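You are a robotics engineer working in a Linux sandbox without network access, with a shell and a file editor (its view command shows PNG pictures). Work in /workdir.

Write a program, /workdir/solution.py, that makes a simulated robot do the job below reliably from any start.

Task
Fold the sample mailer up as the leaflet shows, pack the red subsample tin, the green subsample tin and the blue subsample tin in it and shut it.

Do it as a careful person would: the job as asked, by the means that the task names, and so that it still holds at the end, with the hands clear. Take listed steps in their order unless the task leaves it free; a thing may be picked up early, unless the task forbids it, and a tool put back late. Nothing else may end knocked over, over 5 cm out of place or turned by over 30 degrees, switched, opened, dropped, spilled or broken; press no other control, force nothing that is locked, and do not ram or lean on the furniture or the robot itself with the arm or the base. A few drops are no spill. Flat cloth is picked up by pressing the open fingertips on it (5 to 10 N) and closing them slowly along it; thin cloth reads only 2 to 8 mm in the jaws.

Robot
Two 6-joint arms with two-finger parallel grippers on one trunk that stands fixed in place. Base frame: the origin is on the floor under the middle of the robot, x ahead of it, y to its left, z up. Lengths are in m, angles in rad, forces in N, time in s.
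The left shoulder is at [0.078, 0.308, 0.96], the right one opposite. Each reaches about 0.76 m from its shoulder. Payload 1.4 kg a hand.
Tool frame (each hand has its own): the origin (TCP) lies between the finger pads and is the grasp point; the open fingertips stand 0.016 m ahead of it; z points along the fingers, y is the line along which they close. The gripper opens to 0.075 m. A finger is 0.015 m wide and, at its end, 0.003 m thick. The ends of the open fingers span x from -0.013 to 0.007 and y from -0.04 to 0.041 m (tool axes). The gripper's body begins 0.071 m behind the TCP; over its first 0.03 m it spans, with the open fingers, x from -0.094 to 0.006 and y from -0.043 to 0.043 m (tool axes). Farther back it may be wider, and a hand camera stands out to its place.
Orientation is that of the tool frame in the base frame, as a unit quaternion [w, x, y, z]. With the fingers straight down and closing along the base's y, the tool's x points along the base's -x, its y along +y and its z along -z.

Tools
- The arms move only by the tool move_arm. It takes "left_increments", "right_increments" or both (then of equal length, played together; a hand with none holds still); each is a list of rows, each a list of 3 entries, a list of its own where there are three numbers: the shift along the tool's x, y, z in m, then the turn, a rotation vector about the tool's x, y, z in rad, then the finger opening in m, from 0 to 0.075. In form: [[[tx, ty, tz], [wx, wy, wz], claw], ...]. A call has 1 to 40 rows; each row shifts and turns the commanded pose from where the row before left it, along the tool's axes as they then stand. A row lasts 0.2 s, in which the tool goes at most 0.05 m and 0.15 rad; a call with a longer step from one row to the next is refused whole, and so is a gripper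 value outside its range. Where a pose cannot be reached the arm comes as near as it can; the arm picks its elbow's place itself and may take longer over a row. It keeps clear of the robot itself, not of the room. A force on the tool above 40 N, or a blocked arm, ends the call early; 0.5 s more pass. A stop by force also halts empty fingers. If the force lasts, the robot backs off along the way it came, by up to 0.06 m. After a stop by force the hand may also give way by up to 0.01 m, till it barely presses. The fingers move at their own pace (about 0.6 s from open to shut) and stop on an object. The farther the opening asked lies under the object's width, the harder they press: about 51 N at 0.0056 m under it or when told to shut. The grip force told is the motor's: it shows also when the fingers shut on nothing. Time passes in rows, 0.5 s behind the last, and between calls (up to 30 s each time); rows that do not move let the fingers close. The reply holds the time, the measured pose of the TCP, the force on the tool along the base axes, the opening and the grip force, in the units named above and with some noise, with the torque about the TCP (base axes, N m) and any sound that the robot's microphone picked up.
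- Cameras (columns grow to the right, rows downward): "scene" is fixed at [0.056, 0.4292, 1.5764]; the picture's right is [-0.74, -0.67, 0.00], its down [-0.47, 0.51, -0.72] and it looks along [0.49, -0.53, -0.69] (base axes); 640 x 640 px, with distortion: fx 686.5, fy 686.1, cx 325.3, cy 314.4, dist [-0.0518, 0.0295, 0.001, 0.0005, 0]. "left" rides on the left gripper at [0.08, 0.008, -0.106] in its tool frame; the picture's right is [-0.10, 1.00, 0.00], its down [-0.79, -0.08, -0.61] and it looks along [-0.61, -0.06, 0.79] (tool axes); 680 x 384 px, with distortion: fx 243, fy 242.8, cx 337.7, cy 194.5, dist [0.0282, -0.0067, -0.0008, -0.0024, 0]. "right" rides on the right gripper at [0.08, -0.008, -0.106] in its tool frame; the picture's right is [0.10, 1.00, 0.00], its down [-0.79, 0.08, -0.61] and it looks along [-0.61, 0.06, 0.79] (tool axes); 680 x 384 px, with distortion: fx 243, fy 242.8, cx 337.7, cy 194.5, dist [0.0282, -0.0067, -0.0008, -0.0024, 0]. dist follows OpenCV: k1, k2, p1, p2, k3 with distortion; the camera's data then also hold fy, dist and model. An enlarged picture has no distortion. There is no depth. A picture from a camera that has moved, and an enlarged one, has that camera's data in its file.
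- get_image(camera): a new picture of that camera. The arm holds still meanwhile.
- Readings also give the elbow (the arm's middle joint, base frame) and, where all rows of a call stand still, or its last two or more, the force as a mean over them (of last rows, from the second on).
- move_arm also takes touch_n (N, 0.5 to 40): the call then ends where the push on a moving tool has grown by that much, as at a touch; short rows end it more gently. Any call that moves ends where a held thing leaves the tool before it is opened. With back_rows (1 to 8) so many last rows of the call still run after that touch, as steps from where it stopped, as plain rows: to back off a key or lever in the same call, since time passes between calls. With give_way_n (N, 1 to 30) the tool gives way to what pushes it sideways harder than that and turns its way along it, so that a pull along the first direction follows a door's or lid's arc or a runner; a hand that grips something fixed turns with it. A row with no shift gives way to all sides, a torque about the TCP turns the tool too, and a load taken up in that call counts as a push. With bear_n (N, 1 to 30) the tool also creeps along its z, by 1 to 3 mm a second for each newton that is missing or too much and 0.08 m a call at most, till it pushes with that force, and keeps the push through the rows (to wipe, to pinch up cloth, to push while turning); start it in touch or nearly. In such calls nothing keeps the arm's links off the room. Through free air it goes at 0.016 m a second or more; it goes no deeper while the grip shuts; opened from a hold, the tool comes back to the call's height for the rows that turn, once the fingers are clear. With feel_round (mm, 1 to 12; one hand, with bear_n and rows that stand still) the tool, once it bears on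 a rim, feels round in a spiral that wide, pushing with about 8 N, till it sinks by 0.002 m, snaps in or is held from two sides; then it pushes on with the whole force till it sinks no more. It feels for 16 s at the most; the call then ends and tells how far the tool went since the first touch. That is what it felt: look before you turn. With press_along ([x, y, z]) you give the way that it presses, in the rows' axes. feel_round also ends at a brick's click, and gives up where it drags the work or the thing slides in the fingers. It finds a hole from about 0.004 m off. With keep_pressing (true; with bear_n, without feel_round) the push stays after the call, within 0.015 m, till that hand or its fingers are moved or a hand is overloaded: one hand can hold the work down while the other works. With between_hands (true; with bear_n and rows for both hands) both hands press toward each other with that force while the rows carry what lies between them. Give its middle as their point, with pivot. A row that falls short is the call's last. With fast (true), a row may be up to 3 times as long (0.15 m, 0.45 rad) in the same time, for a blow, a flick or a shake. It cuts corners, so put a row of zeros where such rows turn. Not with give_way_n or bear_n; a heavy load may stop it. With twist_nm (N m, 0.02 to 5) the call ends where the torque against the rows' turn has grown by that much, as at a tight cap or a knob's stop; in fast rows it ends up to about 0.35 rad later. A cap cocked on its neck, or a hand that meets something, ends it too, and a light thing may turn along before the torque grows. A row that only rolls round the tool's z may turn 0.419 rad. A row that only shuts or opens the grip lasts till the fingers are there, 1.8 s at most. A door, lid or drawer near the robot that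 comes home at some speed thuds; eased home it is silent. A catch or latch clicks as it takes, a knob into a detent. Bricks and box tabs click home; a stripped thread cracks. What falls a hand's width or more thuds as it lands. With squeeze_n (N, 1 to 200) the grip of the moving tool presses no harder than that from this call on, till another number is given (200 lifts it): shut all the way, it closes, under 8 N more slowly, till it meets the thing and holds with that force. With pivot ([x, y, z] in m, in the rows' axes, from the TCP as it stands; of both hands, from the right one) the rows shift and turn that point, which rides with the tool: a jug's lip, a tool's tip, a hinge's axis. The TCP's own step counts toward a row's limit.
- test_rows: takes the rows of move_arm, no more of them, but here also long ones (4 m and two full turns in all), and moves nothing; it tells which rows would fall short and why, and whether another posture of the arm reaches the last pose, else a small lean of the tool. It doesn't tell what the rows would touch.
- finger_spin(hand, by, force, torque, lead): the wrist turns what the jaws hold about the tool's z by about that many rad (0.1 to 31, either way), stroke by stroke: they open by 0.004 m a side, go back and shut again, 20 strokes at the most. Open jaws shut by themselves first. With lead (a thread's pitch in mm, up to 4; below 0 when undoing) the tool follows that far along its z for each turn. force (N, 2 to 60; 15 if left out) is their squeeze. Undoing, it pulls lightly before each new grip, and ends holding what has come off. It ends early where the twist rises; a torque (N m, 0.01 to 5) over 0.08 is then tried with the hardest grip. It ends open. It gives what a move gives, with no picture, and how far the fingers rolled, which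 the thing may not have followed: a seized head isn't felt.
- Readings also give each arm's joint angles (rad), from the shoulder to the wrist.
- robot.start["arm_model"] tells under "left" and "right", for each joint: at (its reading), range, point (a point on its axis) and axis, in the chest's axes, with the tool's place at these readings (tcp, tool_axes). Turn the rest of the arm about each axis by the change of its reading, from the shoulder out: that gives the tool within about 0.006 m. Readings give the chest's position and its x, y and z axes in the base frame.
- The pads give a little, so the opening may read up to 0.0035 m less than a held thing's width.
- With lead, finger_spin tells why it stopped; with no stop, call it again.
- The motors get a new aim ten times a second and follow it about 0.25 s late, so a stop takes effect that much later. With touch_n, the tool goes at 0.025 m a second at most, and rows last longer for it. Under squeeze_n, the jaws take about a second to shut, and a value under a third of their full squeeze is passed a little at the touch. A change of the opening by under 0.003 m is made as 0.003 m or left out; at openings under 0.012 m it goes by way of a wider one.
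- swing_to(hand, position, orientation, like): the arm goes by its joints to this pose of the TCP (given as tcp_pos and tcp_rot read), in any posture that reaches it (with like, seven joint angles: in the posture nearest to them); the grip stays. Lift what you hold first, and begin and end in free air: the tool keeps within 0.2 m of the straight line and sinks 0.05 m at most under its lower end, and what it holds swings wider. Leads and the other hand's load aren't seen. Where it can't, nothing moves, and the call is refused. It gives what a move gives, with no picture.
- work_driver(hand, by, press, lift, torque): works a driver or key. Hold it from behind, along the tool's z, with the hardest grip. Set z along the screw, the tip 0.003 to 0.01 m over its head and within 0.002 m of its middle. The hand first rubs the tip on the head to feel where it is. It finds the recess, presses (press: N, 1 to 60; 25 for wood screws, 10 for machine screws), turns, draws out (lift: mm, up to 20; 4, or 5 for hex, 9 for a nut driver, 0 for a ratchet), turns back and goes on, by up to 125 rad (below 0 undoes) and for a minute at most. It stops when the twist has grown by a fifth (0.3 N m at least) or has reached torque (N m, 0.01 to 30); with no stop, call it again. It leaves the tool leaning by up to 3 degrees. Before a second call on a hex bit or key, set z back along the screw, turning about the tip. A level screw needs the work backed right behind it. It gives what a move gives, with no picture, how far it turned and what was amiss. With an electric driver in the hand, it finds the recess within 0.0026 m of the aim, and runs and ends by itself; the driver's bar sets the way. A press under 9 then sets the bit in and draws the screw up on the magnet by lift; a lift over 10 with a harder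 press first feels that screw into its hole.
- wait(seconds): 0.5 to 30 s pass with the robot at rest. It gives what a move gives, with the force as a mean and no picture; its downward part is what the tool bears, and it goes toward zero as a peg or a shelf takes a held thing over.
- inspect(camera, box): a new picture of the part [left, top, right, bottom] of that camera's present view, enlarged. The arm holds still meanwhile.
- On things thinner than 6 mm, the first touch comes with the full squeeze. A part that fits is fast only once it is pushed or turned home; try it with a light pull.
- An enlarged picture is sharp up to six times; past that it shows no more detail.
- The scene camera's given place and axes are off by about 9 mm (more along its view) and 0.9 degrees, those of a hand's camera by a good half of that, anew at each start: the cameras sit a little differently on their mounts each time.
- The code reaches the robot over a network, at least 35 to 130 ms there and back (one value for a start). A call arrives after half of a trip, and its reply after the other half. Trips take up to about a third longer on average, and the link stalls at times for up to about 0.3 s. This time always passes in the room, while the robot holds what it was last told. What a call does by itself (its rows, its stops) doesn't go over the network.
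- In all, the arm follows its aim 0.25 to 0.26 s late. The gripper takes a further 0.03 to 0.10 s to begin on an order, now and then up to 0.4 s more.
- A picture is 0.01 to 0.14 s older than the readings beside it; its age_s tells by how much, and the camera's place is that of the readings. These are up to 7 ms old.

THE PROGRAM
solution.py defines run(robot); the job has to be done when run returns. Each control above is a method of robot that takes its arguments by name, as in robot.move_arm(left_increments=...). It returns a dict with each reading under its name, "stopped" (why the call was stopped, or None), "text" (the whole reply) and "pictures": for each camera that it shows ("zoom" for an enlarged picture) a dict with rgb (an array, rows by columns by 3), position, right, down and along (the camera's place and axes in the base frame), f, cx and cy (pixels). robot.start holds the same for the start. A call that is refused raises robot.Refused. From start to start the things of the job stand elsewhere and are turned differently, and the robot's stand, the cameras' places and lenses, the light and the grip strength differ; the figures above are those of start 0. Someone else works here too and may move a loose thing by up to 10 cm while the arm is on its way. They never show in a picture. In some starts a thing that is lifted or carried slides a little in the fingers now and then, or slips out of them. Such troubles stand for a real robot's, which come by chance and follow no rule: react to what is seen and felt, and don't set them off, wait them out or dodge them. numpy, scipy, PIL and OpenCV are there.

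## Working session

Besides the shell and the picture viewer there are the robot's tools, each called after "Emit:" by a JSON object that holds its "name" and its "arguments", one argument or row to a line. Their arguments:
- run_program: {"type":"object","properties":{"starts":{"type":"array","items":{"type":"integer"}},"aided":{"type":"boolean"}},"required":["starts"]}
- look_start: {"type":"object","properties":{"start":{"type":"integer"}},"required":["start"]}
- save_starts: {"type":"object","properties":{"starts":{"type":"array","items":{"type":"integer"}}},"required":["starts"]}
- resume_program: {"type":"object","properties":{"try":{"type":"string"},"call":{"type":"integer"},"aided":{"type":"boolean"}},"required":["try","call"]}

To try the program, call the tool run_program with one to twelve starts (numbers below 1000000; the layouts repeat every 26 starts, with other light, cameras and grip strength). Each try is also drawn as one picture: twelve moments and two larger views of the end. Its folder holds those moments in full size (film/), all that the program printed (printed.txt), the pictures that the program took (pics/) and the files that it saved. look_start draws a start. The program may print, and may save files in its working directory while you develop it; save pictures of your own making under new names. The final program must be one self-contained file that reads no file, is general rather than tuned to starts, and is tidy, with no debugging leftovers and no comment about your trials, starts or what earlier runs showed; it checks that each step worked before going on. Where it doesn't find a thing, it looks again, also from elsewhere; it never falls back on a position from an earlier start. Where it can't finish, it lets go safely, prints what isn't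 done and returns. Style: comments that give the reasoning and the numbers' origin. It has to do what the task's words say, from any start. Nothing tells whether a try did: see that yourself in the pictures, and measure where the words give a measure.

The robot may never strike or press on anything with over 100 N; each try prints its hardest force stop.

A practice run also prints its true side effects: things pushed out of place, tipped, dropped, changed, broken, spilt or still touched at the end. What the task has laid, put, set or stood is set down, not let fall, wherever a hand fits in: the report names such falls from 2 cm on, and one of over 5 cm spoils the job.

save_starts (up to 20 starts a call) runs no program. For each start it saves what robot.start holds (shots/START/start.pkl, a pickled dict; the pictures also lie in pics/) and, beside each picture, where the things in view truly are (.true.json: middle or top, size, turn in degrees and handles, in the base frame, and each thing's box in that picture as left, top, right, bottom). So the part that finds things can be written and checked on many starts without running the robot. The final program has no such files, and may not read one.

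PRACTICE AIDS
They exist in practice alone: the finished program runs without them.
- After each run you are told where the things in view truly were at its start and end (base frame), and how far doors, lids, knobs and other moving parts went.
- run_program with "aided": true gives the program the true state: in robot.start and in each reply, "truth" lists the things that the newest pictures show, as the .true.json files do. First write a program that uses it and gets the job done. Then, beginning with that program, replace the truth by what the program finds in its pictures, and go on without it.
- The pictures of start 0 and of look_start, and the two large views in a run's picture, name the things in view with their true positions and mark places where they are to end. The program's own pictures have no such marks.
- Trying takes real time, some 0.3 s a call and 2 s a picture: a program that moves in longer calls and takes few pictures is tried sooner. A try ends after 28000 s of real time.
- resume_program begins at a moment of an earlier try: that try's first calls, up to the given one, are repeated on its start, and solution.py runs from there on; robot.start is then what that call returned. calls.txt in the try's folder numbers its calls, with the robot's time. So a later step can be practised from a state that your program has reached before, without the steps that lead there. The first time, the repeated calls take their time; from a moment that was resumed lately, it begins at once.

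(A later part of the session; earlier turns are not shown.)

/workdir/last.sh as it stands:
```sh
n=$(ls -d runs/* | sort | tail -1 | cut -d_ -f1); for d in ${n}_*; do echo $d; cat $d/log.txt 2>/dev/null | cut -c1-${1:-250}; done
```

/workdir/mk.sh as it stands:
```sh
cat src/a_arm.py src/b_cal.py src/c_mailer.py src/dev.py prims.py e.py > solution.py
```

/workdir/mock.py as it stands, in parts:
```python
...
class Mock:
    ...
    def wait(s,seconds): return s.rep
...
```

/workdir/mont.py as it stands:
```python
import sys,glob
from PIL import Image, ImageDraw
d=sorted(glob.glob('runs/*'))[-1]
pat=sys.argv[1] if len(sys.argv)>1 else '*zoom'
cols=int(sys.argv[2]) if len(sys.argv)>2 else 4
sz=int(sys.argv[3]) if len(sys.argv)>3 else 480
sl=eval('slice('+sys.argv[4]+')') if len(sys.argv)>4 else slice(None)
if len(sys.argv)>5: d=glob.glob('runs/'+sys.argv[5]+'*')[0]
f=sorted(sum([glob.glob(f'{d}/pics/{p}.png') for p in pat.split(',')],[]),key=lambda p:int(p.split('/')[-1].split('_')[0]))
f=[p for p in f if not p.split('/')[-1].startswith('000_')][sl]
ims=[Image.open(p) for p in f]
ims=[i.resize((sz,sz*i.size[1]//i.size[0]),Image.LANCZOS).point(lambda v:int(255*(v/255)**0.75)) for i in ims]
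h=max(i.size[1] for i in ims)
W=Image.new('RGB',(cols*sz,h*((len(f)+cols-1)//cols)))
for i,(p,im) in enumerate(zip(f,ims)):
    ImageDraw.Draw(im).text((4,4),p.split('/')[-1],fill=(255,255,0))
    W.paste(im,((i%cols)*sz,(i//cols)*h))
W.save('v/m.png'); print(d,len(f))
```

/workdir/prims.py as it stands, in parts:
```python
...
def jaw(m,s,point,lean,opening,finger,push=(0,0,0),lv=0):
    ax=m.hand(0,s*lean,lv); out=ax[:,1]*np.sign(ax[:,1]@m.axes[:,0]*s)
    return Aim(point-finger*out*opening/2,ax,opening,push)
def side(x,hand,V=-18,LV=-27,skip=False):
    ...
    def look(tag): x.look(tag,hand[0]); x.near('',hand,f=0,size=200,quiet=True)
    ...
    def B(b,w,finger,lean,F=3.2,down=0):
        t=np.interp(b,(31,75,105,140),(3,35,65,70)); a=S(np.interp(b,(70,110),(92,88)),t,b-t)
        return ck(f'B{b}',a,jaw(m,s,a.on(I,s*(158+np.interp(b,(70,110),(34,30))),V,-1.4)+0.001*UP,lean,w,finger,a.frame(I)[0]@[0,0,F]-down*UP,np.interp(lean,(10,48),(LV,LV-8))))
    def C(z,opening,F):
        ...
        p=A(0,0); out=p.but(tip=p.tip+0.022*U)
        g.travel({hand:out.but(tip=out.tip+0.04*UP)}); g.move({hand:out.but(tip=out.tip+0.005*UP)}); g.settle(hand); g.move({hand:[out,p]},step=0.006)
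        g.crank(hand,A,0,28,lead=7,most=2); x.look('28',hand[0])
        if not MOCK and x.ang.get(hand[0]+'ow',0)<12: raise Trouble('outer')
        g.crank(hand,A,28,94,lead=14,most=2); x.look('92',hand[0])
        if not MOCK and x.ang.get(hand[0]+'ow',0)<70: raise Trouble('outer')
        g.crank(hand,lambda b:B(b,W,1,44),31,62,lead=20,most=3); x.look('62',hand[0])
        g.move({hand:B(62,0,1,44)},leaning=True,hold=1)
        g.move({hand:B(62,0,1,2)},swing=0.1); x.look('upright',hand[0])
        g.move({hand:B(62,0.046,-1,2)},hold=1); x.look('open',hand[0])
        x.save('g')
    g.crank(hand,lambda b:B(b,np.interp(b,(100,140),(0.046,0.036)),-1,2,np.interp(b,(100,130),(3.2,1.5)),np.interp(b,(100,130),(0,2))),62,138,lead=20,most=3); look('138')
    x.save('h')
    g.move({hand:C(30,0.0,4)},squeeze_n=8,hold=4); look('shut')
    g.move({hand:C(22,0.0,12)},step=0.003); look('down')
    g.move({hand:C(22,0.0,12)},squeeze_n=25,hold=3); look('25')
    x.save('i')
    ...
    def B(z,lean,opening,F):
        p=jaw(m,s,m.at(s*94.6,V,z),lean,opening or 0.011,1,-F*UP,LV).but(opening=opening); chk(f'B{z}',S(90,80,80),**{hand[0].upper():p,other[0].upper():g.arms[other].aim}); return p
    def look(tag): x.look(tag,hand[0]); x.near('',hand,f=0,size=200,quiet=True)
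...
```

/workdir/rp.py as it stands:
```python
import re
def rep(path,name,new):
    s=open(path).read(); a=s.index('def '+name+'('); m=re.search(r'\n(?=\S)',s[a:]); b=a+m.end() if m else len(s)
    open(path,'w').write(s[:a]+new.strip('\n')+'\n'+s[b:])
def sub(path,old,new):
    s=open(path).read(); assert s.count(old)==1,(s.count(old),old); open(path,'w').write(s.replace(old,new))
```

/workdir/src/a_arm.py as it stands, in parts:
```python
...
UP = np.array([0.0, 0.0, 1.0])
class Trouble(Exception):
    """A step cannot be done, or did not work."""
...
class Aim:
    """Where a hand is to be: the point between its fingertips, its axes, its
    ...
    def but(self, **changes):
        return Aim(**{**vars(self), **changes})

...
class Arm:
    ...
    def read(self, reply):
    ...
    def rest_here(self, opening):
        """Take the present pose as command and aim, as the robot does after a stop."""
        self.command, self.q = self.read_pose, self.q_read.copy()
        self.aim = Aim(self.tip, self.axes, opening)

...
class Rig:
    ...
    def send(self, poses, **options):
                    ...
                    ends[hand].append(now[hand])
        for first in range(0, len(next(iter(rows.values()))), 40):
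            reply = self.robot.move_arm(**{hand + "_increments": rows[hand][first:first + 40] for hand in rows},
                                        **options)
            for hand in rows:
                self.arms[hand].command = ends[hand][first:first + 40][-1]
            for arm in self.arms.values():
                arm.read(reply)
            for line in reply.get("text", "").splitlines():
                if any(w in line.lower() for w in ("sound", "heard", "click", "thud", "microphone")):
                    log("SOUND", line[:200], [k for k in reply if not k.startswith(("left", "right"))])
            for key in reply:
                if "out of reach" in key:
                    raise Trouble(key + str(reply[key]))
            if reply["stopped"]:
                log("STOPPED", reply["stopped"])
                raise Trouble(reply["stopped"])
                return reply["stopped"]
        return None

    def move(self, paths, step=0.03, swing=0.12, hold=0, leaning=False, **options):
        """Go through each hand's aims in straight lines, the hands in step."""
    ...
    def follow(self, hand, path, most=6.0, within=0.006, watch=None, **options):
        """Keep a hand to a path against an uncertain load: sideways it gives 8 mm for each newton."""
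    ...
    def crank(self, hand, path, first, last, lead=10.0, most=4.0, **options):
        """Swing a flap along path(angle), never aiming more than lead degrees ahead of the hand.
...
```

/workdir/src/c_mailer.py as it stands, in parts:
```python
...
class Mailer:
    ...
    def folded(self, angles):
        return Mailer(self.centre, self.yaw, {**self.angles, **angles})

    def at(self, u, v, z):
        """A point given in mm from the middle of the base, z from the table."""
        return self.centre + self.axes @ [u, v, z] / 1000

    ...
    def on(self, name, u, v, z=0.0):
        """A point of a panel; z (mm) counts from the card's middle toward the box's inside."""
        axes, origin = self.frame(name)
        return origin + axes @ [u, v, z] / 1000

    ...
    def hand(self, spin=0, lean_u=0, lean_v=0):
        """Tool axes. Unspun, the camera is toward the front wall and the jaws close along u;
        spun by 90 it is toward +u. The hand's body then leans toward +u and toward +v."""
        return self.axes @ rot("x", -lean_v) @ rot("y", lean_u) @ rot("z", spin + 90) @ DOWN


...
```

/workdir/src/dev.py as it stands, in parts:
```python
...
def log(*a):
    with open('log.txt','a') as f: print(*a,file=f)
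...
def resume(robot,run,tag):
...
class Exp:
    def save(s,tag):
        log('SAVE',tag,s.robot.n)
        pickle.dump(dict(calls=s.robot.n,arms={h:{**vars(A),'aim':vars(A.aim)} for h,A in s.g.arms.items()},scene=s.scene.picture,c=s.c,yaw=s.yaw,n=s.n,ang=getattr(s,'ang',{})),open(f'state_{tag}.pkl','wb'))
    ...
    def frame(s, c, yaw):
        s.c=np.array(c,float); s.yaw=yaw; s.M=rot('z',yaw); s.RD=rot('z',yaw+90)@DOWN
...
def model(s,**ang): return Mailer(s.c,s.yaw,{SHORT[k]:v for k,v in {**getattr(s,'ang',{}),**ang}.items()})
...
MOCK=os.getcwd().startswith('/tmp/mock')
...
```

```bash
cd /workdir && sh last.sh 300 | grep .; python3 mont.py '*zoom' 4 420 -8,None
```

```text
runs/065_start15
b | l e[2 -2 -1] w2.6 g54 F[-1 0 20] P[0.0 -0.0 -18.0] | r e[4 7 2] w40.0 g0 F[-2 -8 -0] P[0.0 0.0 0.0] | M[435, -41, 742] -94 t0 bw=92 fw=88 lbe=-32 liw=13 rbe=78 rlw=-3
28 | r e[1 3 0] w36.1 g0 F[4 6 -3] P[-1.9 1.5 0.4] | M[435, -41, 742] -94 t0 rfe=82 riw=29 row=26 rwt=10
   bw~89
92 | r e[1 2 -0] w36.0 g0 F[4 -5 3] P[-3.0 0.0 -1.4] | M[435, -41, 741] -94 t0 rbe=90 rfe=90 row=90
   bw~85
62 | r e[1 3 -1] w36.0 g0 F[4 -3 3] P[-3.7 1.3 -1.5] | M[435, -41, 741] -94 t0 bw=84 riw=38 rwt=33
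upright | r e[-10 -2 -2] w0.0 g41 F[4 -5 2] P[-1.4 -0.0 -2.9] | M[435, -41, 741] -94 t0 rwt=38
   bw~85
open | r e[-5 -4 -1] w46.1 g1 F[-3 4 1] P[-1.4 0.0 -2.9] | M[435, -41, 741] -94 t0 rbe=87 rfe=88 riw=26 row=75 rwt=26
   bw~85
SAVE g 192
138 | r e[26 -3 -4] w38.7 g2 F[2 1 6] P[-1.2 2.1 -3.0] | M[435, -40, 741] -94 t0 rbe=74 rfe=79 row=24 rwt=97
SAVE h 197
shut | r e[24 -0 -3] w33.9 g8 F[1 1 8] P[0.0 0.0 -4.0] | M[435, -40, 741] -94 t0 rbe=77 rfe=68 riw=20 row=1 rwt=116
down | r e[23 1 5] w33.9 g8 F[4 -1 21] P[-0.0 0.0 -12.0] | M[435, -40, 741] -94 t0 rfe=70 riw=16 rwt=121
25 | r e[23 1 4] w32.8 g24 F[3 1 21] P[0.0 0.0 -12.0] | M[435, -40, 741] -94 t0 riw=4 rwt=132
SAVE i 206
runs/065_start15 8
```

```bash
cd /workdir && python3 - <<'E'
from rp import *
sub('prims.py',"158+np.interp(b,(70,110),(34,30))","158+np.interp(b,(31,60),(34,29))")
sub('prims.py',"a.frame(I)[0]@[0,0,F]-down*UP,np.interp(lean","a.frame(I)[0]@[0,0,F]-down*UP-U*np.interp(b,(40,90,125),(0.3,1.2,0)),np.interp(lean")
sub('prims.py',"""        g.move({hand:B(62,0,1,2)},swing=0.1); x.look('upright',hand[0])
        g.move({hand:B(62,0.046,-1,2)},hold=1); x.look('open',hand[0])
""","""        x.robot.wait(seconds=4)
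        g.follow(hand,[B(66,0,1,l) for l in (30,17,5)],swing=0.1,most=2,within=0.004); x.look('upright',hand[0])
        g.move({hand:B(68,0.044,-1,5)},step=0.002,leaning=True); x.look('open',hand[0])
        if not MOCK and x.ang.get(hand[0]+'ow',0)<80: raise Trouble('outer')
""")
sub('prims.py',"B(b,np.interp(b,(100,140),(0.046,0.036)),-1,2,","B(b,np.interp(b,(100,140),(0.044,0.034)),-1,np.interp(b,(68,90,110,140),(5,18,18,6)),")
sub('prims.py',"62,138,lead=20,most=3); look('138')\n","68,138,lead=20,most=3); look('138')\n    if not MOCK and x.ang.get(hand[0]+'ow',0)<80: raise Trouble('outer')\n")
E
sh mk.sh && python3 mock.py 15 | cut -c1-150 | grep -E "table|ok|call|wall"
```

```text
15 ok 26 34
```

Emit:
{"name": "resume_program", "arguments": {
  "try": "063_start15",
  "call": 167,
  "aided": true
}}

```text
start 15: the program ran to its end; ended at 321 s after 56 calls; force stops 0; side effects: mailer front is still touched; mailer right side is still touched; mailer right inner is still touched; picture: runs/066_start15/film.png
truly, at the start (base frame, m): sample mailer middle [0.427, -0.042, 0.741], turned -97.0 degrees; subsample tin middle [0.498, 0.216, 0.749], turned -120.0 degrees; sample mailer inside top [0.431, -0.042, 0.743], turned -97.0 degrees; subsample tin middle [0.609, 0.157, 0.749], turned -179.0 degrees; subsample tin middle [0.563, -0.313, 0.749], turned -100.0 degrees; sample mailer left front ear middle [0.361, 0.079, 0.741], turned to -0.0 degrees (shut 90.0, open 0.0); sample mailer left inner wall middle [0.448, 0.144, 0.741], turned to -0.0 degrees (shut 90.0, open 0.0); sample mailer left wall top middle [0.445, 0.112, 0.741], turned to -0.0 degrees (shut 90.0, open 0.0); sample mailer left outer wall middle [0.441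, 0.08, 0.741], turned to -0.0 degrees (shut 90.0, open 0.0); sample mailer right front ear middle [0.336, -0.144, 0.741], turned to -0.0 degrees (shut 90.0, open 0.0); sample mailer front wall middle [0.347, -0.032, 0.741], turned to 0.0 degrees (shut 90.0, open 0.0); sample mailer right outer wall middle [0.413, -0.163, 0.741], turned to -0.0 degrees (shut 90.0, open 0.0); sample mailer left back ear middle [0.518, 0.061, 0.741], turned to 0.0 degrees (shut 90.0, open 0.0); sample mailer right wall top middle [0.409, -0.195, 0.741], turned to -0.0 degrees (shut 90.0, open 0.0); sample mailer right inner wall middle [0.406, -0.227, 0.741], turned to -0.0 degrees (shut 90.0, open 0.0); sample mailer right back ear middle [0.493, -0.162, 0.741], turned to 0.0 degrees (shut 90.0, open 0.0)
truly, at the end (base frame, m): sample mailer middle [0.435, -0.041, 0.741], turned -94.0 degrees; subsample tin middle [0.498, 0.216, 0.749], turned -120.0 degrees; sample mailer inside top [0.439, -0.041, 0.743], turned -94.0 degrees; subsample tin middle [0.609, 0.157, 0.749], turned -179.0 degrees; subsample tin middle [0.563, -0.313, 0.749], turned -100.0 degrees; sample mailer right front ear middle [0.398, -0.128, 0.77], turned to 89.5 degrees (shut 90.0, open 0.0); sample mailer right outer wall middle [0.428, -0.134, 0.771], turned to 89.9 degrees (shut 90.0, open 0.0); sample mailer right inner wall middle [0.428, -0.127, 0.774], turned to 110.0 degrees (shut 90.0, open 0.0); sample mailer right wall top middle [0.428, -0.13, 0.801], turned to 70.0 degrees (shut 90.0, open 0.0); sample mailer left front ear middle [0.391, 0.075, 0.769], turned to 0.0 degrees (shut 90.0, open 0.0); sample mailer right back ear middle [0.46, -0.133, 0.771], turned to 89.5 degrees (shut 90.0, open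 0.0); sample mailer front wall middle [0.382, -0.037, 0.77], turned to 88.0 degrees (shut 90.0, open 0.0); sample mailer left outer wall middle [0.444, 0.081, 0.742], turned to 0.7 degrees (shut 90.0, open 0.0); sample mailer left wall top middle [0.446, 0.114, 0.742], turned to -0.7 degrees (shut 90.0, open 0.0); sample mailer back wall middle [0.489, -0.045, 0.771], turned to 84.6 degrees (shut 90.0, open 0.0); sample mailer right lid wing middle [0.489, -0.148, 0.849], turned to -3.4 degrees (shut 90.0, open 0.0)
truly, parts that move: sample mailer left front ear turns from 90 (shut) to 0 (open) degrees: -0 at the start, -0 to -0 on the way, 0 at the end; sample mailer left inner wall turns from 90 (shut) to 0 (open) degrees: -0 at the start, -0 to 13.4 on the way, 13.4 at the end; sample mailer left wall top turns from 90 (shut) to 0 (open) degrees: -0 at the start, -0.7 to -0 on the way, -0.7 at the end; sample mailer left outer wall turns from 90 (shut) to 0 (open) degrees: -0 at the start, -0 to 0.8 on the way, 0.7 at the end; sample mailer right front ear turns from 90 (shut) to 0 (open) degrees: -0 at the start, -0 to 90 on the way, 89.5 at the end; sample mailer front wall turns from 90 (shut) to 0 (open) degrees: 0 at the start, 0 to 88.5 on the way, 88 at the end; sample mailer right outer wall turns from 90 (shut) to 0 (open) degrees: -0 at the start, -0 to 90.4 on the way, 89.9 at the end; sample mailer left back ear turns from 90 (shut) to 0 (open) degrees: 0 at the start, -32.1 to 0 on the way, -32 at the end
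```

```bash
cd /workdir && sh last.sh 300 | grep . | grep -v bw~; python3 mont.py '*zoom' 4 420 -8,None
```

```text
runs/066_start15
b | l e[2 -2 -1] w2.6 g54 F[-1 0 20] P[0.0 -0.0 -18.0] | r e[4 7 2] w40.0 g0 F[-2 -8 -0] P[0.0 0.0 0.0] | M[435, -41, 742] -94 t0 bw=92 fw=88 lbe=-32 liw=13 rbe=78 rlw=-3
28 | r e[-1 2 1] w36.1 g0 F[5 5 -1] P[-2.5 0.4 0.8] | M[435, -41, 742] -94 t0 rfe=82 riw=29 row=27 rwt=10
92 | r e[1 3 1] w36.0 g0 F[4 -5 3] P[-2.9 0.4 -0.5] | M[435, -41, 741] -94 t0 rbe=90 rfe=90 row=90
62 | r e[-3 3 2] w35.9 g0 F[4 -0 5] P[-3.9 -0.6 -1.8] | M[435, -41, 741] -94 t0 riw=39 rwt=30
upright | r e[-3 -1 -0] w0.0 g42 F[3 -4 1] P[-1.8 0.9 -1.2] | M[435, -41, 741] -94 t0 riw=42 row=88 rwt=35
open | r e[-4 1 3] w44.3 g0 F[-4 4 1] P[-0.9 0.6 -1.3] | M[435, -41, 741] -94 t0 riw=40 rwt=33
SAVE g 201
138 | r e[-0 3 0] w34.3 g1 F[-2 -1 3] P[1.8 -2.9 -2.9] | M[435, -41, 741] -94 t0 bw=84 riw=69 row=86 rwt=69
SAVE h 214
shut | r e[-2 -1 -5] w16.1 g12 F[3 -3 4] P[-0.0 -0.0 -4.0] | M[435, -41, 741] -94 t0 riw=94 row=90 rwt=76
down | r e[-2 -0 -3] w15.0 g7 F[-0 2 12] P[-0.0 -0.0 -12.0] | M[435, -41, 741] -94 t0 riw=102 rwt=72
25 | r e[0 -1 -10] w8.8 g25 F[-0 3 12] P[-0.0 -0.0 -12.0] | M[435, -41, 741] -94 t0 riw=110 rwt=70
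SAVE i 223
runs/066_start15 8
```

```bash
cd /workdir && cat > e.py <<'E'
def run(robot):
    x=resume(robot,'066','h'); x.look('b',update=True); g=x.g; m=x.model(); U=m.axes[:,0]; hand='right'; s=1
    def C(z,opening,F): return jaw(m,s,m.at(s*95,-18,z),0,opening or 0.011,1,-F*UP,-27).but(opening=opening)
    def look(t):
        if not MOCK: open('texts.txt','a').write(t+'\n'+x.robot.last['text']+'\n')
        x.look(t,'r')
    g.move({hand:C(34,0.0,1)},squeeze_n=8,hold=4); look('shut')
    g.move({hand:C(32,0.0,1)},squeeze_n=20,hold=3); look('20')
    g.move({hand:C(32,0.0,1)},squeeze_n=13,hold=3); look('13')
    g.move({hand:C(26,0.0,14)},step=0.003); look('down14')
    g.move({hand:C(18,0.0,22)},step=0.003); look('down22')
    x.save('i')
    x.robot.wait(seconds=6)
    a=g.arms[hand]; g.move({hand:Aim(a.tip,a.aim.axes,0)}); look('easy')
    g.move({hand:a.aim.but(opening=0.014)},squeeze_n=200,hold=2); look('14')
    g.move({hand:a.aim.but(opening=0.03)},hold=2); look('30')
E
sh mk.sh && python3 mock.py 15 | cut -c1-150 | grep -E "table|ok|call|wall"
```

```text
15 ok 8 12
```

Emit:
{"name": "resume_program", "arguments": {
  "try": "066_start15",
  "call": 214,
  "aided": true
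}}

```text
start 15: the program ran to its end; ended at 337 s after 18 calls; force stops 0; side effects: mailer front is still touched; mailer right inner is still touched; picture: runs/067_start15/film.png
truly, at the start (base frame, m): sample mailer middle [0.427, -0.042, 0.741], turned -97.0 degrees; subsample tin middle [0.498, 0.216, 0.749], turned -120.0 degrees; sample mailer inside top [0.431, -0.042, 0.743], turned -97.0 degrees; subsample tin middle [0.609, 0.157, 0.749], turned -179.0 degrees; subsample tin middle [0.563, -0.313, 0.749], turned -100.0 degrees; sample mailer left front ear middle [0.361, 0.079, 0.741], turned to -0.0 degrees (shut 90.0, open 0.0); sample mailer left inner wall middle [0.448, 0.144, 0.741], turned to -0.0 degrees (shut 90.0, open 0.0); sample mailer left wall top middle [0.445, 0.112, 0.741], turned to -0.0 degrees (shut 90.0, open 0.0); sample mailer left outer wall middle [0.441, 0.08, 0.741], turned to -0.0 degrees (shut 90.0, open 0.0); sample mailer right front ear middle [0.336, -0.144, 0.741], turned to -0.0 degrees (shut 90.0, open 0.0); sample mailer front wall middle [0.347, -0.032, 0.741], turned to 0.0 degrees (shut 90.0, open 0.0); sample mailer right outer wall middle [0.413, -0.163, 0.741], turned to -0.0 degrees (shut 90.0, open 0.0); sample mailer left back ear middle [0.518, 0.061, 0.741], turned to 0.0 degrees (shut 90.0, open 0.0); sample mailer right wall top middle [0.409, -0.195, 0.741], turned to -0.0 degrees (shut 90.0, open 0.0); sample mailer right inner wall middle [0.406, -0.227, 0.741], turned to -0.0 degrees (shut 90.0, open 0.0); sample mailer right back ear middle [0.493, -0.162, 0.741], turned to 0.0 degrees (shut 90.0, open 0.0)
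truly, at the end (base frame, m): sample mailer middle [0.435, -0.04, 0.742], turned -94.0 degrees; subsample tin middle [0.498, 0.216, 0.749], turned -120.0 degrees; sample mailer inside top [0.439, -0.041, 0.743], turned -94.0 degrees; subsample tin middle [0.609, 0.157, 0.749], turned -179.0 degrees; subsample tin middle [0.563, -0.313, 0.749], turned -100.0 degrees; sample mailer right wall top middle [0.429, -0.133, 0.801], turned to 60.4 degrees (shut 90.0, open 0.0); sample mailer right front ear middle [0.399, -0.128, 0.77], turned to 89.2 degrees (shut 90.0, open 0.0); sample mailer right inner wall middle [0.43, -0.116, 0.778], turned to 92.8 degrees (shut 90.0, open 0.0); sample mailer right outer wall middle [0.429, -0.135, 0.771], turned to 87.6 degrees (shut 90.0, open 0.0); sample mailer left front ear middle [0.391, 0.075, 0.769], turned to 0.0 degrees (shut 90.0, open 0.0); sample mailer right back ear middle [0.461, -0.133, 0.771], turned to 89.0 degrees (shut 90.0, open 0.0); sample mailer front wall middle [0.383, -0.037, 0.77], turned to 88.4 degrees (shut 90.0, open 0.0); sample mailer left outer wall middle [0.444, 0.082, 0.742], turned to 0.7 degrees (shut 90.0, open 0.0); sample mailer right lid wing middle [0.49, -0.148, 0.849], turned to -3.4 degrees (shut 90.0, open 0.0); sample mailer back wall middle [0.489, -0.044, 0.771], turned to 84.6 degrees (shut 90.0, open 0.0); sample mailer left back ear middle [0.509, 0.064, 0.768], turned to -32.0 degrees (shut 90.0, open 0.0)
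truly, parts that move: sample mailer left front ear turns from 90 (shut) to 0 (open) degrees: -0 at the start, -0 to -0 on the way, 0 at the end; sample mailer left inner wall turns from 90 (shut) to 0 (open) degrees: -0 at the start, -0 to 13.4 on the way, 13.4 at the end; sample mailer left wall top turns from 90 (shut) to 0 (open) degrees: -0 at the start, -0.7 to -0 on the way, -0.7 at the end; sample mailer left outer wall turns from 90 (shut) to 0 (open) degrees: -0 at the start, -0 to 0.8 on the way, 0.7 at the end; sample mailer right front ear turns from 90 (shut) to 0 (open) degrees: -0 at the start, -0 to 90 on the way, 89.2 at the end; sample mailer front wall turns from 90 (shut) to 0 (open) degrees: 0 at the start, 0 to 88.5 on the way, 88.4 at the end; sample mailer right outer wall turns from 90 (shut) to 0 (open) degrees: -0 at the start, -0 to 90.4 on the way, 87.6 at the end; sample mailer left back ear turns from 90 (shut) to 0 (open) degrees: 0 at the start, -32.1 to 0 on the way, -32 at the end
```

```bash
cd /workdir && sh last.sh 300 | grep . | grep -v bw~; grep -v -E "^(left|right|time|chest)" runs/067*/texts.txt | cut -c1-200 | head -30
```

```text
runs/067_start15
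b | l e[1 -2 -1] w2.6 g54 F[1 -1 20] P[0.0 -0.0 -18.0] | r e[-0 3 0] w34.3 g1 F[-2 -1 3] P[1.8 -2.9 -2.9] | M[435, -41, 741] -94 t0 bw=84 fw=88 rbe=89 rfe=89 riw=69 rlw=-3 row=86 rwt=69
shut | r e[-0 3 2] w13.3 g9 F[3 -2 1] P[0.0 0.0 -1.0] | M[435, -41, 741] -94 t0 riw=98 row=90 rwt=74
20 | r e[1 3 4] w8.8 g36 F[3 -3 4] P[0.0 0.0 -1.0] | M[435, -41, 741] -94 t0 riw=111 rwt=69
13 | r e[1 3 4] w8.7 g36 F[3 -4 5] P[-0.0 -0.0 -1.0] | M[435, -41, 741] -94 t0
down14 | r e[1 4 12] w8.7 g34 F[1 -2 26] P[-0.0 0.0 -14.0] | M[435, -41, 741] -94 t0
down22 | r e[2 2 16] w8.8 g36 F[4 -4 38] P[-0.0 -0.0 -22.0] | M[435, -41, 741] -94 t0 riw=109 rwt=71
SAVE i 225
easy | r e[-1 2 -1] w8.8 g36 F[-1 -2 -7] P[0.0 0.0 0.0] | M[435, -40, 741] -94 t0 riw=106 rwt=74
14 | r e[-3 2 1] w14.0 g1 F[-2 -2 -4] P[0.0 0.0 0.0] | M[435, -40, 742] -94 t0 riw=104 rwt=67
30 | r e[-3 2 2] w30.2 g1 F[-1 -1 -3] P[0.0 0.0 0.0] | M[435, -40, 742] -94 t0 riw=93 row=88 rwt=60
shut
20
13
down14
down22
easy
14
30
```

```bash
cd /workdir && head -c 900 runs/067*/texts.txt; python3 - <<'E'
from rp import *
sub('src/a_arm.py',"""                raise Trouble(reply["stopped"])
""","""                if "left the tool" not in reply["stopped"]:
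                    raise Trouble(reply["stopped"])
                for hand in rows:
                    self.arms[hand].rest_here(self.arms[hand].aim.opening)
""")
E
cat > e.py <<'E'
def run(robot):
    x=resume(robot,'066','g'); x.look('b',update=True); g=x.g; m=x.model(); U=m.axes[:,0]; hand='right'; s=1; V=-18; LV=-27; I='right inner'
    def S(o,t,i): return m.folded({'right outer':o,hand+' top':t,I:i})
    def B(b,w,finger,lean,F=3.2,down=0):
        t=np.interp(b,(31,75,105,140),(3,35,65,70)); a=S(90,t,b-t)
        return jaw(m,s,a.on(I,s*(158+29),V,-1.4)+0.001*UP,lean,w,finger,a.frame(I)[0]@[0,0,F]-down*UP-U*1.2,np.interp(lean,(10,48),(LV,LV-8)))
    def C(z,lean,opening,F,inward=0): return jaw(m,s,m.at(s*94,V,z),lean,opening or 0.011,1,-F*UP-inward*U,LV-lean/6).but(opening=opening)
    def look(t): x.look(t,'r')
    g.crank(hand,lambda b:B(b,0.044,-1,np.interp(b,(68,90),(5,25))),68,100,lead=20,most=3); look('100')
    g.move({hand:C(38,28,0.036,5,2)},step=0.003); look('36')
    g.move({hand:C(38,28,0.028,8,2.5)},step=0.002); look('28')
    g.move({hand:C(36,24,0.024,11,2.5)},step=0.002); look('24')
    x.robot.wait(seconds=6); look('dwelt'); x.save('h')
    g.move({hand:C(32,10,0.022,8,1.5)},step=0.002,swing=0.05); look('10')
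    g.move({hand:C(28,0,0.0,5)},squeeze_n=8,hold=4); look('shut')
    g.move({hand:C(26,0,0.0,3)},squeeze_n=14,hold=3); look('14')
    g.move({hand:C(26,0,0.0,3)},squeeze_n=25,hold=3); look('25')
    x.save('i')
    x.robot.wait(seconds=6)
    a=g.arms[hand]; g.move({hand:Aim(a.tip,a.aim.axes,0)}); look('easy')
    g.move({hand:a.aim.but(opening=0.014)},squeeze_n=200,hold=2); look('14')
    g.move({hand:a.aim.but(opening=0.03)},hold=2); look('30')
E
sh mk.sh && python3 mock.py 15 | cut -c1-150 | grep -E "table|ok|call|wall"
```

```text
shut
time: 317.8
left_tcp_pos: [0.3833, 0.02, 0.7939]
left_tcp_rot: [0.154, 0.744, 0.639, -0.116]
left_ft_force: [0.3, -0.8, 19.4]
left_mean force: [-0.22, -0.09, 19.98]
left_ft_torque: [-0.18, -0.01, 0.04]
left_gripper_width: 0.0026
left_gripper_force: 53.4
left_joint angles: [0.689, 0.625, 0.0, 1.768, 0.475, 1.29, -0.995]
left_elbow: [0.1949, 0.189, 1.174]
right_tcp_pos: [0.4096, -0.133, 0.7842]
right_tcp_rot: [0.205, 0.014, 0.978, -0.032]
right_ft_force: [-2.0, -2.6, 1.3]
right_mean force: [-3.48, -3.02, 2.21]
right_ft_torque: [0.2, -0.08, 0.05]
right_gripper_width: 0.0133
right_gripper_force: 9.2
right_joint angles: [0.503, 0.529, 0.0, 1.991, 0.288, 1.827, 0.487]
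right_elbow: [0.1941, -0.226, 1.1881]
right joints allow a turn about the tool's z of: [1.571, -0.873]
chest position: [-0.0001, -0.0, 0.96]
chest axes: [[1.0, 0.0, 0.0002], [0.0, 1.0, 0.0], [-0.0002, 0.0, 1.0]]
20
time: 31915 ok 11 15
```

Emit:
{"name": "resume_program", "arguments": {
  "try": "066_start15",
  "call": 201,
  "aided": true
}}

```text
start 15: the program ran to its end; ended at 337 s after 27 calls; force stops 0; side effects: mailer front is still touched; mailer right inner is still touched; picture: runs/068_start15/film.png
truly, at the start (base frame, m): sample mailer middle [0.427, -0.042, 0.741], turned -97.0 degrees; subsample tin middle [0.498, 0.216, 0.749], turned -120.0 degrees; sample mailer inside top [0.431, -0.042, 0.743], turned -97.0 degrees; subsample tin middle [0.609, 0.157, 0.749], turned -179.0 degrees; subsample tin middle [0.563, -0.313, 0.749], turned -100.0 degrees; sample mailer left front ear middle [0.361, 0.079, 0.741], turned to -0.0 degrees (shut 90.0, open 0.0); sample mailer left inner wall middle [0.448, 0.144, 0.741], turned to -0.0 degrees (shut 90.0, open 0.0); sample mailer left wall top middle [0.445, 0.112, 0.741], turned to -0.0 degrees (shut 90.0, open 0.0); sample mailer left outer wall middle [0.441, 0.08, 0.741], turned to -0.0 degrees (shut 90.0, open 0.0); sample mailer right front ear middle [0.336, -0.144, 0.741], turned to -0.0 degrees (shut 90.0, open 0.0); sample mailer front wall middle [0.347, -0.032, 0.741], turned to 0.0 degrees (shut 90.0, open 0.0); sample mailer right outer wall middle [0.413, -0.163, 0.741], turned to -0.0 degrees (shut 90.0, open 0.0); sample mailer left back ear middle [0.518, 0.061, 0.741], turned to 0.0 degrees (shut 90.0, open 0.0); sample mailer right wall top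 middle [0.409, -0.195, 0.741], turned to -0.0 degrees (shut 90.0, open 0.0); sample mailer right inner wall middle [0.406, -0.227, 0.741], turned to -0.0 degrees (shut 90.0, open 0.0); sample mailer right back ear middle [0.493, -0.162, 0.741], turned to 0.0 degrees (shut 90.0, open 0.0)
truly, at the end (base frame, m): sample mailer middle [0.435, -0.04, 0.742], turned -94.0 degrees; subsample tin middle [0.498, 0.216, 0.749], turned -120.0 degrees; sample mailer inside top [0.439, -0.041, 0.743], turned -94.0 degrees; subsample tin middle [0.609, 0.157, 0.749], turned -179.0 degrees; subsample tin middle [0.563, -0.313, 0.749], turned -100.0 degrees; sample mailer right front ear middle [0.399, -0.128, 0.77], turned to 89.4 degrees (shut 90.0, open 0.0); sample mailer right inner wall middle [0.429, -0.124, 0.774], turned to 100.3 degrees (shut 90.0, open 0.0); sample mailer right outer wall middle [0.428, -0.134, 0.771], turned to 89.3 degrees (shut 90.0, open 0.0); sample mailer right wall top middle [0.428, -0.131, 0.801], turned to 72.6 degrees (shut 90.0, open 0.0); sample mailer left front ear middle [0.391, 0.075, 0.769], turned to 0.0 degrees (shut 90.0, open 0.0); sample mailer right back ear middle [0.46, -0.133, 0.771], turned to 89.3 degrees (shut 90.0, open 0.0); sample mailer front wall middle [0.383, -0.037, 0.77], turned to 88.5 degrees (shut 90.0, open 0.0); sample mailer left outer wall middle [0.444, 0.082, 0.742], turned to 0.7 degrees (shut 90.0, open 0.0); sample mailer left wall top middle [0.446, 0.114, 0.742], turned to -0.7 degrees (shut 90.0, open 0.0); sample mailer right lid wing middle [0.489, -0.148, 0.849], turned to -3.4 degrees (shut 90.0, open 0.0); sample mailer back wall middle [0.489, -0.044, 0.771], turned to 84.6 degrees (shut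 90.0, open 0.0)
truly, parts that move: sample mailer left front ear turns from 90 (shut) to 0 (open) degrees: -0 at the start, -0 to -0 on the way, 0 at the end; sample mailer left inner wall turns from 90 (shut) to 0 (open) degrees: -0 at the start, -0 to 13.4 on the way, 13.4 at the end; sample mailer left wall top turns from 90 (shut) to 0 (open) degrees: -0 at the start, -0.7 to -0 on the way, -0.7 at the end; sample mailer left outer wall turns from 90 (shut) to 0 (open) degrees: -0 at the start, -0 to 0.8 on the way, 0.7 at the end; sample mailer right front ear turns from 90 (shut) to 0 (open) degrees: -0 at the start, -0 to 90 on the way, 89.4 at the end; sample mailer front wall turns from 90 (shut) to 0 (open) degrees: 0 at the start, 0 to 88.7 on the way, 88.5 at the end; sample mailer right outer wall turns from 90 (shut) to 0 (open) degrees: -0 at the start, -0 to 90.4 on the way, 89.3 at the end; sample mailer left back ear turns from 90 (shut) to 0 (open) degrees: 0 at the start, -32.1 to 0 on the way, -32 at the end
```

```bash
cd /workdir && sh last.sh 300 | grep . | grep -v bw~
```

```text
runs/068_start15
b | l e[1 -2 -1] w2.6 g54 F[0 -1 20] P[0.0 -0.0 -18.0] | r e[-4 1 3] w44.3 g0 F[-4 4 1] P[-0.9 0.6 -1.3] | M[435, -41, 741] -94 t0 fw=88 rbe=89 rfe=89 riw=40 rlw=-3 row=88 rwt=33
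100 | r e[3 -0 -1] w44.5 g1 F[-2 0 4] P[0.7 0.6 -0.5] | M[435, -41, 741] -94 t0 bw=84 riw=57 row=82 rwt=55
36 | r e[2 9 2] w33.8 g3 F[-0 2 5] P[-2.0 -0.0 -5.0] | M[435, -41, 741] -94 t0 riw=60 row=90 rwt=61
28 | r e[1 3 -5] w27.4 g2 F[-1 2 6] P[-2.5 -0.0 -8.0] | M[435, -41, 742] -94 t0 riw=68 row=88 rwt=80
STOPPED stopped in row 2 (right hand): the held thing left the tool; the commanded pose is now the measured one
24 | r e[0 0 0] w23.1 g3 F[-0 -0 1] P[-2.4 -0.2 -11.0] | M[435, -41, 741] -94 t0 riw=65 rwt=93
dwelt | r e[0 0 0] w23.1 g3 F[-0 -0 1] P[-2.4 -0.2 -11.0] | M[435, -41, 741] -94 t0
SAVE h 213
10 | r e[1 -6 -9] w22.2 g1 F[2 -2 3] P[-1.5 0.0 -8.0] | M[435, -41, 741] -94 t0 riw=68
shut | r e[-4 -8 -5] w21.3 g9 F[4 -4 5] P[-0.0 0.0 -5.0] | M[435, -41, 741] -94 t0
14 | r e[-4 -8 -3] w21.1 g14 F[2 -4 6] P[0.0 0.0 -3.0] | M[435, -41, 741] -94 t0 riw=71
25 | r e[-4 -8 -3] w20.2 g22 F[2 -2 5] P[0.0 0.0 -3.0] | M[435, -41, 741] -94 t0 riw=76 row=90 rwt=88
SAVE i 221
easy | r e[6 -1 -0] w8.8 g26 F[-1 4 -0] P[0.0 0.0 0.0] | M[435, -40, 741] -94 t0 riw=110 rwt=70
14 | r e[4 -0 -0] w14.2 g2 F[-1 4 -0] P[0.0 0.0 0.0] | M[435, -40, 742] -94 t0 riw=100 rwt=73
30 | r e[4 -0 -0] w30.2 g0 F[-1 3 -2] P[0.0 0.0 0.0] | M[435, -40, 742] -94 t0
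```

```bash
cd /workdir && cat > e.py <<'E'
def run(robot):
    x=resume(robot,'068','h'); x.look('b',update=True); g=x.g; m=x.model(); U=m.axes[:,0]; hand='right'; s=1; V=-18; LV=-27; I='right inner'
    def C(z,lean,opening,F,inward=0): return jaw(m,s,m.at(s*94.6,V,z),lean,opening or 0.011,1,-F*UP-inward*U,LV-lean/6).but(opening=opening)
    def look(t): x.look(t,'r'); log('   ',[x.ang.get(k) for k in ('row','rwt','riw')])
    g.move({hand:C(34,0,0.022,2,0)},step=0.002,swing=0.05); look('0')
    g.move({hand:C(30,0,0.0088,0)},hold=4); look('8.8')
    x.robot.wait(seconds=3); look('w')
    x.save('i')
    g.move({hand:C(20,0,0.0088,14)},step=0.002); look('down')
    x.robot.wait(seconds=3)
    a=g.arms[hand]; g.move({hand:Aim(a.tip,a.aim.axes,0.0088)}); look('easy')
    g.move({hand:a.aim.but(opening=0.014)},squeeze_n=200,hold=2); look('14')
    g.move({hand:a.aim.but(opening=0.04)},hold=2); look('40')
E
sh mk.sh && python3 mock.py 15 | cut -c1-150 | grep -E "table|ok|call|wall"
```

```text
15 ok 6 10
```

Emit:
{"name": "resume_program", "arguments": {
  "try": "068_start15",
  "call": 213,
  "aided": true
}}

```text
start 15: the program ran to its end; ended at 338 s after 16 calls; force stops 0; side effects: mailer front is still touched; picture: runs/069_start15/film.png
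truly, at the start (base frame, m): sample mailer middle [0.427, -0.042, 0.741], turned -97.0 degrees; subsample tin middle [0.498, 0.216, 0.749], turned -120.0 degrees; sample mailer inside top [0.431, -0.042, 0.743], turned -97.0 degrees; subsample tin middle [0.609, 0.157, 0.749], turned -179.0 degrees; subsample tin middle [0.563, -0.313, 0.749], turned -100.0 degrees; sample mailer left front ear middle [0.361, 0.079, 0.741], turned to -0.0 degrees (shut 90.0, open 0.0); sample mailer left inner wall middle [0.448, 0.144, 0.741], turned to -0.0 degrees (shut 90.0, open 0.0); sample mailer left wall top middle [0.445, 0.112, 0.741], turned to -0.0 degrees (shut 90.0, open 0.0); sample mailer left outer wall middle [0.441, 0.08, 0.741], turned to -0.0 degrees (shut 90.0, open 0.0); sample mailer right front ear middle [0.336, -0.144, 0.741], turned to -0.0 degrees (shut 90.0, open 0.0); sample mailer front wall middle [0.347, -0.032, 0.741], turned to 0.0 degrees (shut 90.0, open 0.0); sample mailer right outer wall middle [0.413, -0.163, 0.741], turned to -0.0 degrees (shut 90.0, open 0.0); sample mailer left back ear middle [0.518, 0.061, 0.741], turned to 0.0 degrees (shut 90.0, open 0.0); sample mailer right wall top middle [0.409, -0.195, 0.741], turned to -0.0 degrees (shut 90.0, open 0.0); sample mailer right inner wall middle [0.406, -0.227, 0.741], turned to -0.0 degrees (shut 90.0, open 0.0); sample mailer right back ear middle [0.493, -0.162, 0.741], turned to 0.0 degrees (shut 90.0, open 0.0)
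truly, at the end (base frame, m): sample mailer middle [0.431, -0.042, 0.742], turned -95.0 degrees; subsample tin middle [0.498, 0.216, 0.749], turned -120.0 degrees; sample mailer inside top [0.435, -0.043, 0.743], turned -95.0 degrees; subsample tin middle [0.609, 0.157, 0.749], turned -179.0 degrees; subsample tin middle [0.563, -0.313, 0.749], turned -100.0 degrees; sample mailer right front ear middle [0.393, -0.129, 0.769], turned to 89.4 degrees (shut 90.0, open 0.0); sample mailer right outer wall middle [0.422, -0.136, 0.771], turned to 89.5 degrees (shut 90.0, open 0.0); sample mailer right inner wall middle [0.423, -0.129, 0.772], turned to 94.7 degrees (shut 90.0, open 0.0); sample mailer right wall top middle [0.423, -0.132, 0.8], turned to 84.5 degrees (shut 90.0, open 0.0); sample mailer left front ear middle [0.39, 0.074, 0.769], turned to 0.0 degrees (shut 90.0, open 0.0); sample mailer right back ear middle [0.452, -0.135, 0.77], turned to 89.4 degrees (shut 90.0, open 0.0); sample mailer front wall middle [0.379, -0.038, 0.77], turned to 89.1 degrees (shut 90.0, open 0.0); sample mailer left outer wall middle [0.443, 0.08, 0.742], turned to 0.6 degrees (shut 90.0, open 0.0); sample mailer left wall top middle [0.446, 0.112, 0.742], turned to -0.7 degrees (shut 90.0, open 0.0); sample mailer right lid wing middle [0.476, -0.15, 0.85], turned to -3.5 degrees (shut 90.0, open 0.0); sample mailer back wall middle [0.483, -0.047, 0.771], turned to 88.5 degrees (shut 90.0, open 0.0)
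truly, parts that move: sample mailer left front ear turns from 90 (shut) to 0 (open) degrees: -0 at the start, -0 to -0 on the way, 0 at the end; sample mailer left inner wall turns from 90 (shut) to 0 (open) degrees: -0 at the start, -0 to -0 on the way, -0 at the end; sample mailer left wall top turns from 90 (shut) to 0 (open) degrees: -0 at the start, -0.7 to -0 on the way, -0.7 at the end; sample mailer left outer wall turns from 90 (shut) to 0 (open) degrees: -0 at the start, -0 to 0.8 on the way, 0.6 at the end; sample mailer right front ear turns from 90 (shut) to 0 (open) degrees: -0 at the start, -0 to 89.5 on the way, 89.4 at the end; sample mailer front wall turns from 90 (shut) to 0 (open) degrees: 0 at the start, 0 to 89.1 on the way, 89.1 at the end; sample mailer right outer wall turns from 90 (shut) to 0 (open) degrees: -0 at the start, -0 to 90 on the way, 89.5 at the end; sample mailer left back ear turns from 90 (shut) to 0 (open) degrees: 0 at the start, -32 to 0 on the way, -32 at the end
```

```bash
cd /workdir && sh last.sh 300 | grep . | grep -v bw~
```

```text
runs/069_start15
b | l e[3 2 3] w2.6 g54 F[0 -1 4] P[0.0 -0.0 -18.0] | r e[0 0 0] w23.1 g3 F[-0 -0 1] P[-2.4 -0.2 -11.0] | M[435, -41, 741] -94 t0 bw=84 fw=89 rbe=89 rfe=89 riw=65 rlw=-3 row=89 rwt=93
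0 | r e[1 -4 -3] w22.2 g1 F[4 -4 1] P[0.0 0.0 -2.0] | M[435, -41, 741] -94 t0
    [88.9, 93.5, 65.1]
STOPPED stopped in row 5 (right hand): the held thing left the tool; the commanded pose is now the measured one
8.8 | r e[0 0 0] w9.0 g14 F[0 -0 2] P[0.0 0.0 0.0] | M[437, -39, 742] -94 t0 riw=111 rwt=69
    [90.0, 68.6, 111.4]
w | r e[0 0 0] w9.0 g14 F[0 -0 2] P[0.0 0.0 0.0] | M[437, -39, 742] -94 t0
    [90.0, 68.6, 111.4]
SAVE i 220
SOUND heard: click ['stopped', 'text', 'time', 'chest position', 'chest axes', 'heard', 'stopped in row 6 (right hand)', 'truth', 'pictures']
STOPPED stopped in row 6 (right hand): the held thing left the tool; the commanded pose is now the measured one
down | r e[0 0 0] w9.4 g8 F[1 -1 3] P[0.3 -0.4 -14.1] | M[431, -43, 742] -96 t0 bw=88 riw=95 rwt=85
    [89.6, 85.4, 95.0]
easy | r e[3 -3 -3] w9.4 g7 F[-2 1 3] P[0.0 0.0 0.0] | M[431, -43, 742] -95 t0
    [89.6, 85.4, 95.0]
14 | r e[3 -1 -2] w14.3 g0 F[-0 -1 -3] P[0.0 0.0 0.0] | M[431, -42, 742] -95 t0
    [89.5, 84.5, 94.7]
40 | r e[3 2 -0] w40.3 g0 F[-0 -1 -3] P[0.0 0.0 0.0] | M[431, -42, 742] -95 t0
    [89.5, 84.5, 94.7]
```

```bash
cd /workdir && python3 - <<'E'
from rp import *
s=open('src/a_arm.py').read()
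a=s.index('            for line in reply.get("text"'); b=s.index('        return None\n\n    def move(')
s=s[:a]+'''            if reply.get("heard"):
                log("SOUND", reply["heard"])
                self.clicks = getattr(self, "clicks", 0) + str(reply["heard"]).count("click")
            for key in reply:
                if "out of reach" in key:
                    raise Trouble(key + str(reply[key]))
            if reply["stopped"]:
                log("STOPPED", reply["stopped"][:70])
                # Any stop makes both arms let up, so the one that only held on has to bear down again.
                holding = {hand: arm.aim for hand, arm in self.arms.items() if hand not in rows and arm.aim.push.any()}
                for arm in self.arms.values():
                    arm.rest_here(arm.aim.opening)
                if "left the tool" not in reply["stopped"]:
                    raise Trouble(reply["stopped"])
                if holding:
                    self.move(holding)
                return reply["stopped"]
'''+s[b:]
open('src/a_arm.py','w').write(s)
E
cat > e.py <<'E'
def run(robot):
    x=resume(robot,'066','h'); x.look('b',update=True); g=x.g; m=x.model(); U=m.axes[:,0]; hand='right'; s=1; V=-18; LV=-27; I='right inner'
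    def C(z,lean,opening,F,inward=0): return jaw(m,s,m.at(s*94.6,V,z),lean,opening or 0.011,1,-F*UP-inward*U,LV-lean/6).but(opening=opening)
    def look(t): x.look(t,'r'); log('   ',[x.ang.get(k) for k in ('row','rwt','riw')])
    g.move({hand:C(34,0,0.030,2,0)},step=0.002,swing=0.05); look('0')
    g.move({hand:C(32,0,0.0088,0)},hold=4); look('8.8')
    for z,F in ((28,10),(24,15),(20,20),(16,24)):
        g.move({hand:C(z,0,0.0088,F)},step=0.002); look(f'down {F}')
        if getattr(g,'clicks',0): break
    a=g.arms[hand]; g.move({hand:Aim(a.tip,a.aim.axes,0.0088)})
    g.move({hand:a.aim.but(opening=0.04)},hold=2); look('40'); x.save('j')
E
sh mk.sh && python3 mock.py 15 | cut -c1-150 | grep -E "table|ok|call|wall"
```

```text
15 ok 8 11
```

Emit:
{"name": "resume_program", "arguments": {
  "try": "066_start15",
  "call": 214,
  "aided": true
}}

```text
start 15: the program crashed; ended at 329 s after 13 calls; force stops 1, the hardest at 41 N; side effects: mailer front is still touched; mailer right side is still touched; mailer right inner is still touched; picture: runs/070_start15/film.png
truly, at the start (base frame, m): sample mailer middle [0.427, -0.042, 0.741], turned -97.0 degrees; subsample tin middle [0.498, 0.216, 0.749], turned -120.0 degrees; sample mailer inside top [0.431, -0.042, 0.743], turned -97.0 degrees; subsample tin middle [0.609, 0.157, 0.749], turned -179.0 degrees; subsample tin middle [0.563, -0.313, 0.749], turned -100.0 degrees; sample mailer left front ear middle [0.361, 0.079, 0.741], turned to -0.0 degrees (shut 90.0, open 0.0); sample mailer left inner wall middle [0.448, 0.144, 0.741], turned to -0.0 degrees (shut 90.0, open 0.0); sample mailer left wall top middle [0.445, 0.112, 0.741], turned to -0.0 degrees (shut 90.0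, open 0.0); sample mailer left outer wall middle [0.441, 0.08, 0.741], turned to -0.0 degrees (shut 90.0, open 0.0); sample mailer right front ear middle [0.336, -0.144, 0.741], turned to -0.0 degrees (shut 90.0, open 0.0); sample mailer front wall middle [0.347, -0.032, 0.741], turned to 0.0 degrees (shut 90.0, open 0.0); sample mailer right outer wall middle [0.413, -0.163, 0.741], turned to -0.0 degrees (shut 90.0, open 0.0); sample mailer left back ear middle [0.518, 0.061, 0.741], turned to 0.0 degrees (shut 90.0, open 0.0); sample mailer right wall top middle [0.409, -0.195, 0.741], turned to -0.0 degrees (shut 90.0, open 0.0); sample mailer right inner wall middle [0.406, -0.227, 0.741], turned to -0.0 degrees (shut 90.0, open 0.0); sample mailer right back ear middle [0.493, -0.162, 0.741], turned to 0.0 degrees (shut 90.0, open 0.0)
truly, at the end (base frame, m): sample mailer middle [0.435, -0.041, 0.741], turned -94.0 degrees; subsample tin middle [0.498, 0.216, 0.749], turned -120.0 degrees; sample mailer inside top [0.439, -0.041, 0.743], turned -94.0 degrees; subsample tin middle [0.609, 0.157, 0.749], turned -179.0 degrees; subsample tin middle [0.563, -0.313, 0.749], turned -100.0 degrees; sample mailer right front ear middle [0.399, -0.128, 0.77], turned to 89.5 degrees (shut 90.0, open 0.0); sample mailer right wall top middle [0.429, -0.13, 0.8], turned to 78.0 degrees (shut 90.0, open 0.0); sample mailer right inner wall middle [0.429, -0.127, 0.773], turned to 102.3 degrees (shut 90.0, open 0.0); sample mailer right outer wall middle [0.428, -0.134, 0.771], turned to 89.9 degrees (shut 90.0, open 0.0); sample mailer left front ear middle [0.391, 0.075, 0.769], turned to 0.0 degrees (shut 90.0, open 0.0); sample mailer right back ear middle [0.46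, -0.133, 0.771], turned to 89.5 degrees (shut 90.0, open 0.0); sample mailer front wall middle [0.383, -0.037, 0.77], turned to 87.8 degrees (shut 90.0, open 0.0); sample mailer left outer wall middle [0.444, 0.082, 0.742], turned to 0.7 degrees (shut 90.0, open 0.0); sample mailer right lid wing middle [0.49, -0.148, 0.849], turned to -3.4 degrees (shut 90.0, open 0.0); sample mailer back wall middle [0.489, -0.044, 0.771], turned to 84.6 degrees (shut 90.0, open 0.0); sample mailer left back ear middle [0.509, 0.063, 0.768], turned to -32.0 degrees (shut 90.0, open 0.0)
truly, parts that move: sample mailer left front ear turns from 90 (shut) to 0 (open) degrees: -0 at the start, -0 to -0 on the way, 0 at the end; sample mailer left inner wall turns from 90 (shut) to 0 (open) degrees: -0 at the start, -0 to -0 on the way, -0 at the end; sample mailer left wall top turns from 90 (shut) to 0 (open) degrees: -0 at the start, -0 to -0 on the way, -0 at the end; sample mailer left outer wall turns from 90 (shut) to 0 (open) degrees: -0 at the start, -0 to 0.7 on the way, 0.7 at the end; sample mailer right front ear turns from 90 (shut) to 0 (open) degrees: -0 at the start, -0 to 89.6 on the way, 89.5 at the end; sample mailer front wall turns from 90 (shut) to 0 (open) degrees: 0 at the start, 0 to 88.5 on the way, 87.8 at the end; sample mailer right outer wall turns from 90 (shut) to 0 (open) degrees: -0 at the start, -0 to 90.1 on the way, 89.9 at the end; sample mailer left back ear turns from 90 (shut) to 0 (open) degrees: 0 at the start, -32 to 0 on the way, -32 at the end
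Traceback (most recent call last):
  File "solution.py", line 1036, in run
    g.move({hand:C(z,0,0.0088,F)},step=0.002); look(f'down {F}')
    ~~~~~~^^^^^^^^^^^^^^^^^^^^^^^^^^^^^^^^^^^
  File "solution.py", line 292, in move
    return self.send({hand: path + path[-1:] * hold for hand, path in poses.items()}, **options)
           ~~~~~~~~~^^^^^^^^^^^^^^^^^^^^^^^^^^^^^^^^^^^^^^^^^^^^^^^^^^^^^^^^^^^^^^^^^^^^^^^^^^^^
  File "solution.py", line 265, in send
    raise Trouble(reply["stopped"])
<run_path>.Trouble: stopped in row 2 (right hand): the force on the tool passed its limit at 41 N (the readings are from after the stop); the commanded pose is now the measured one
```

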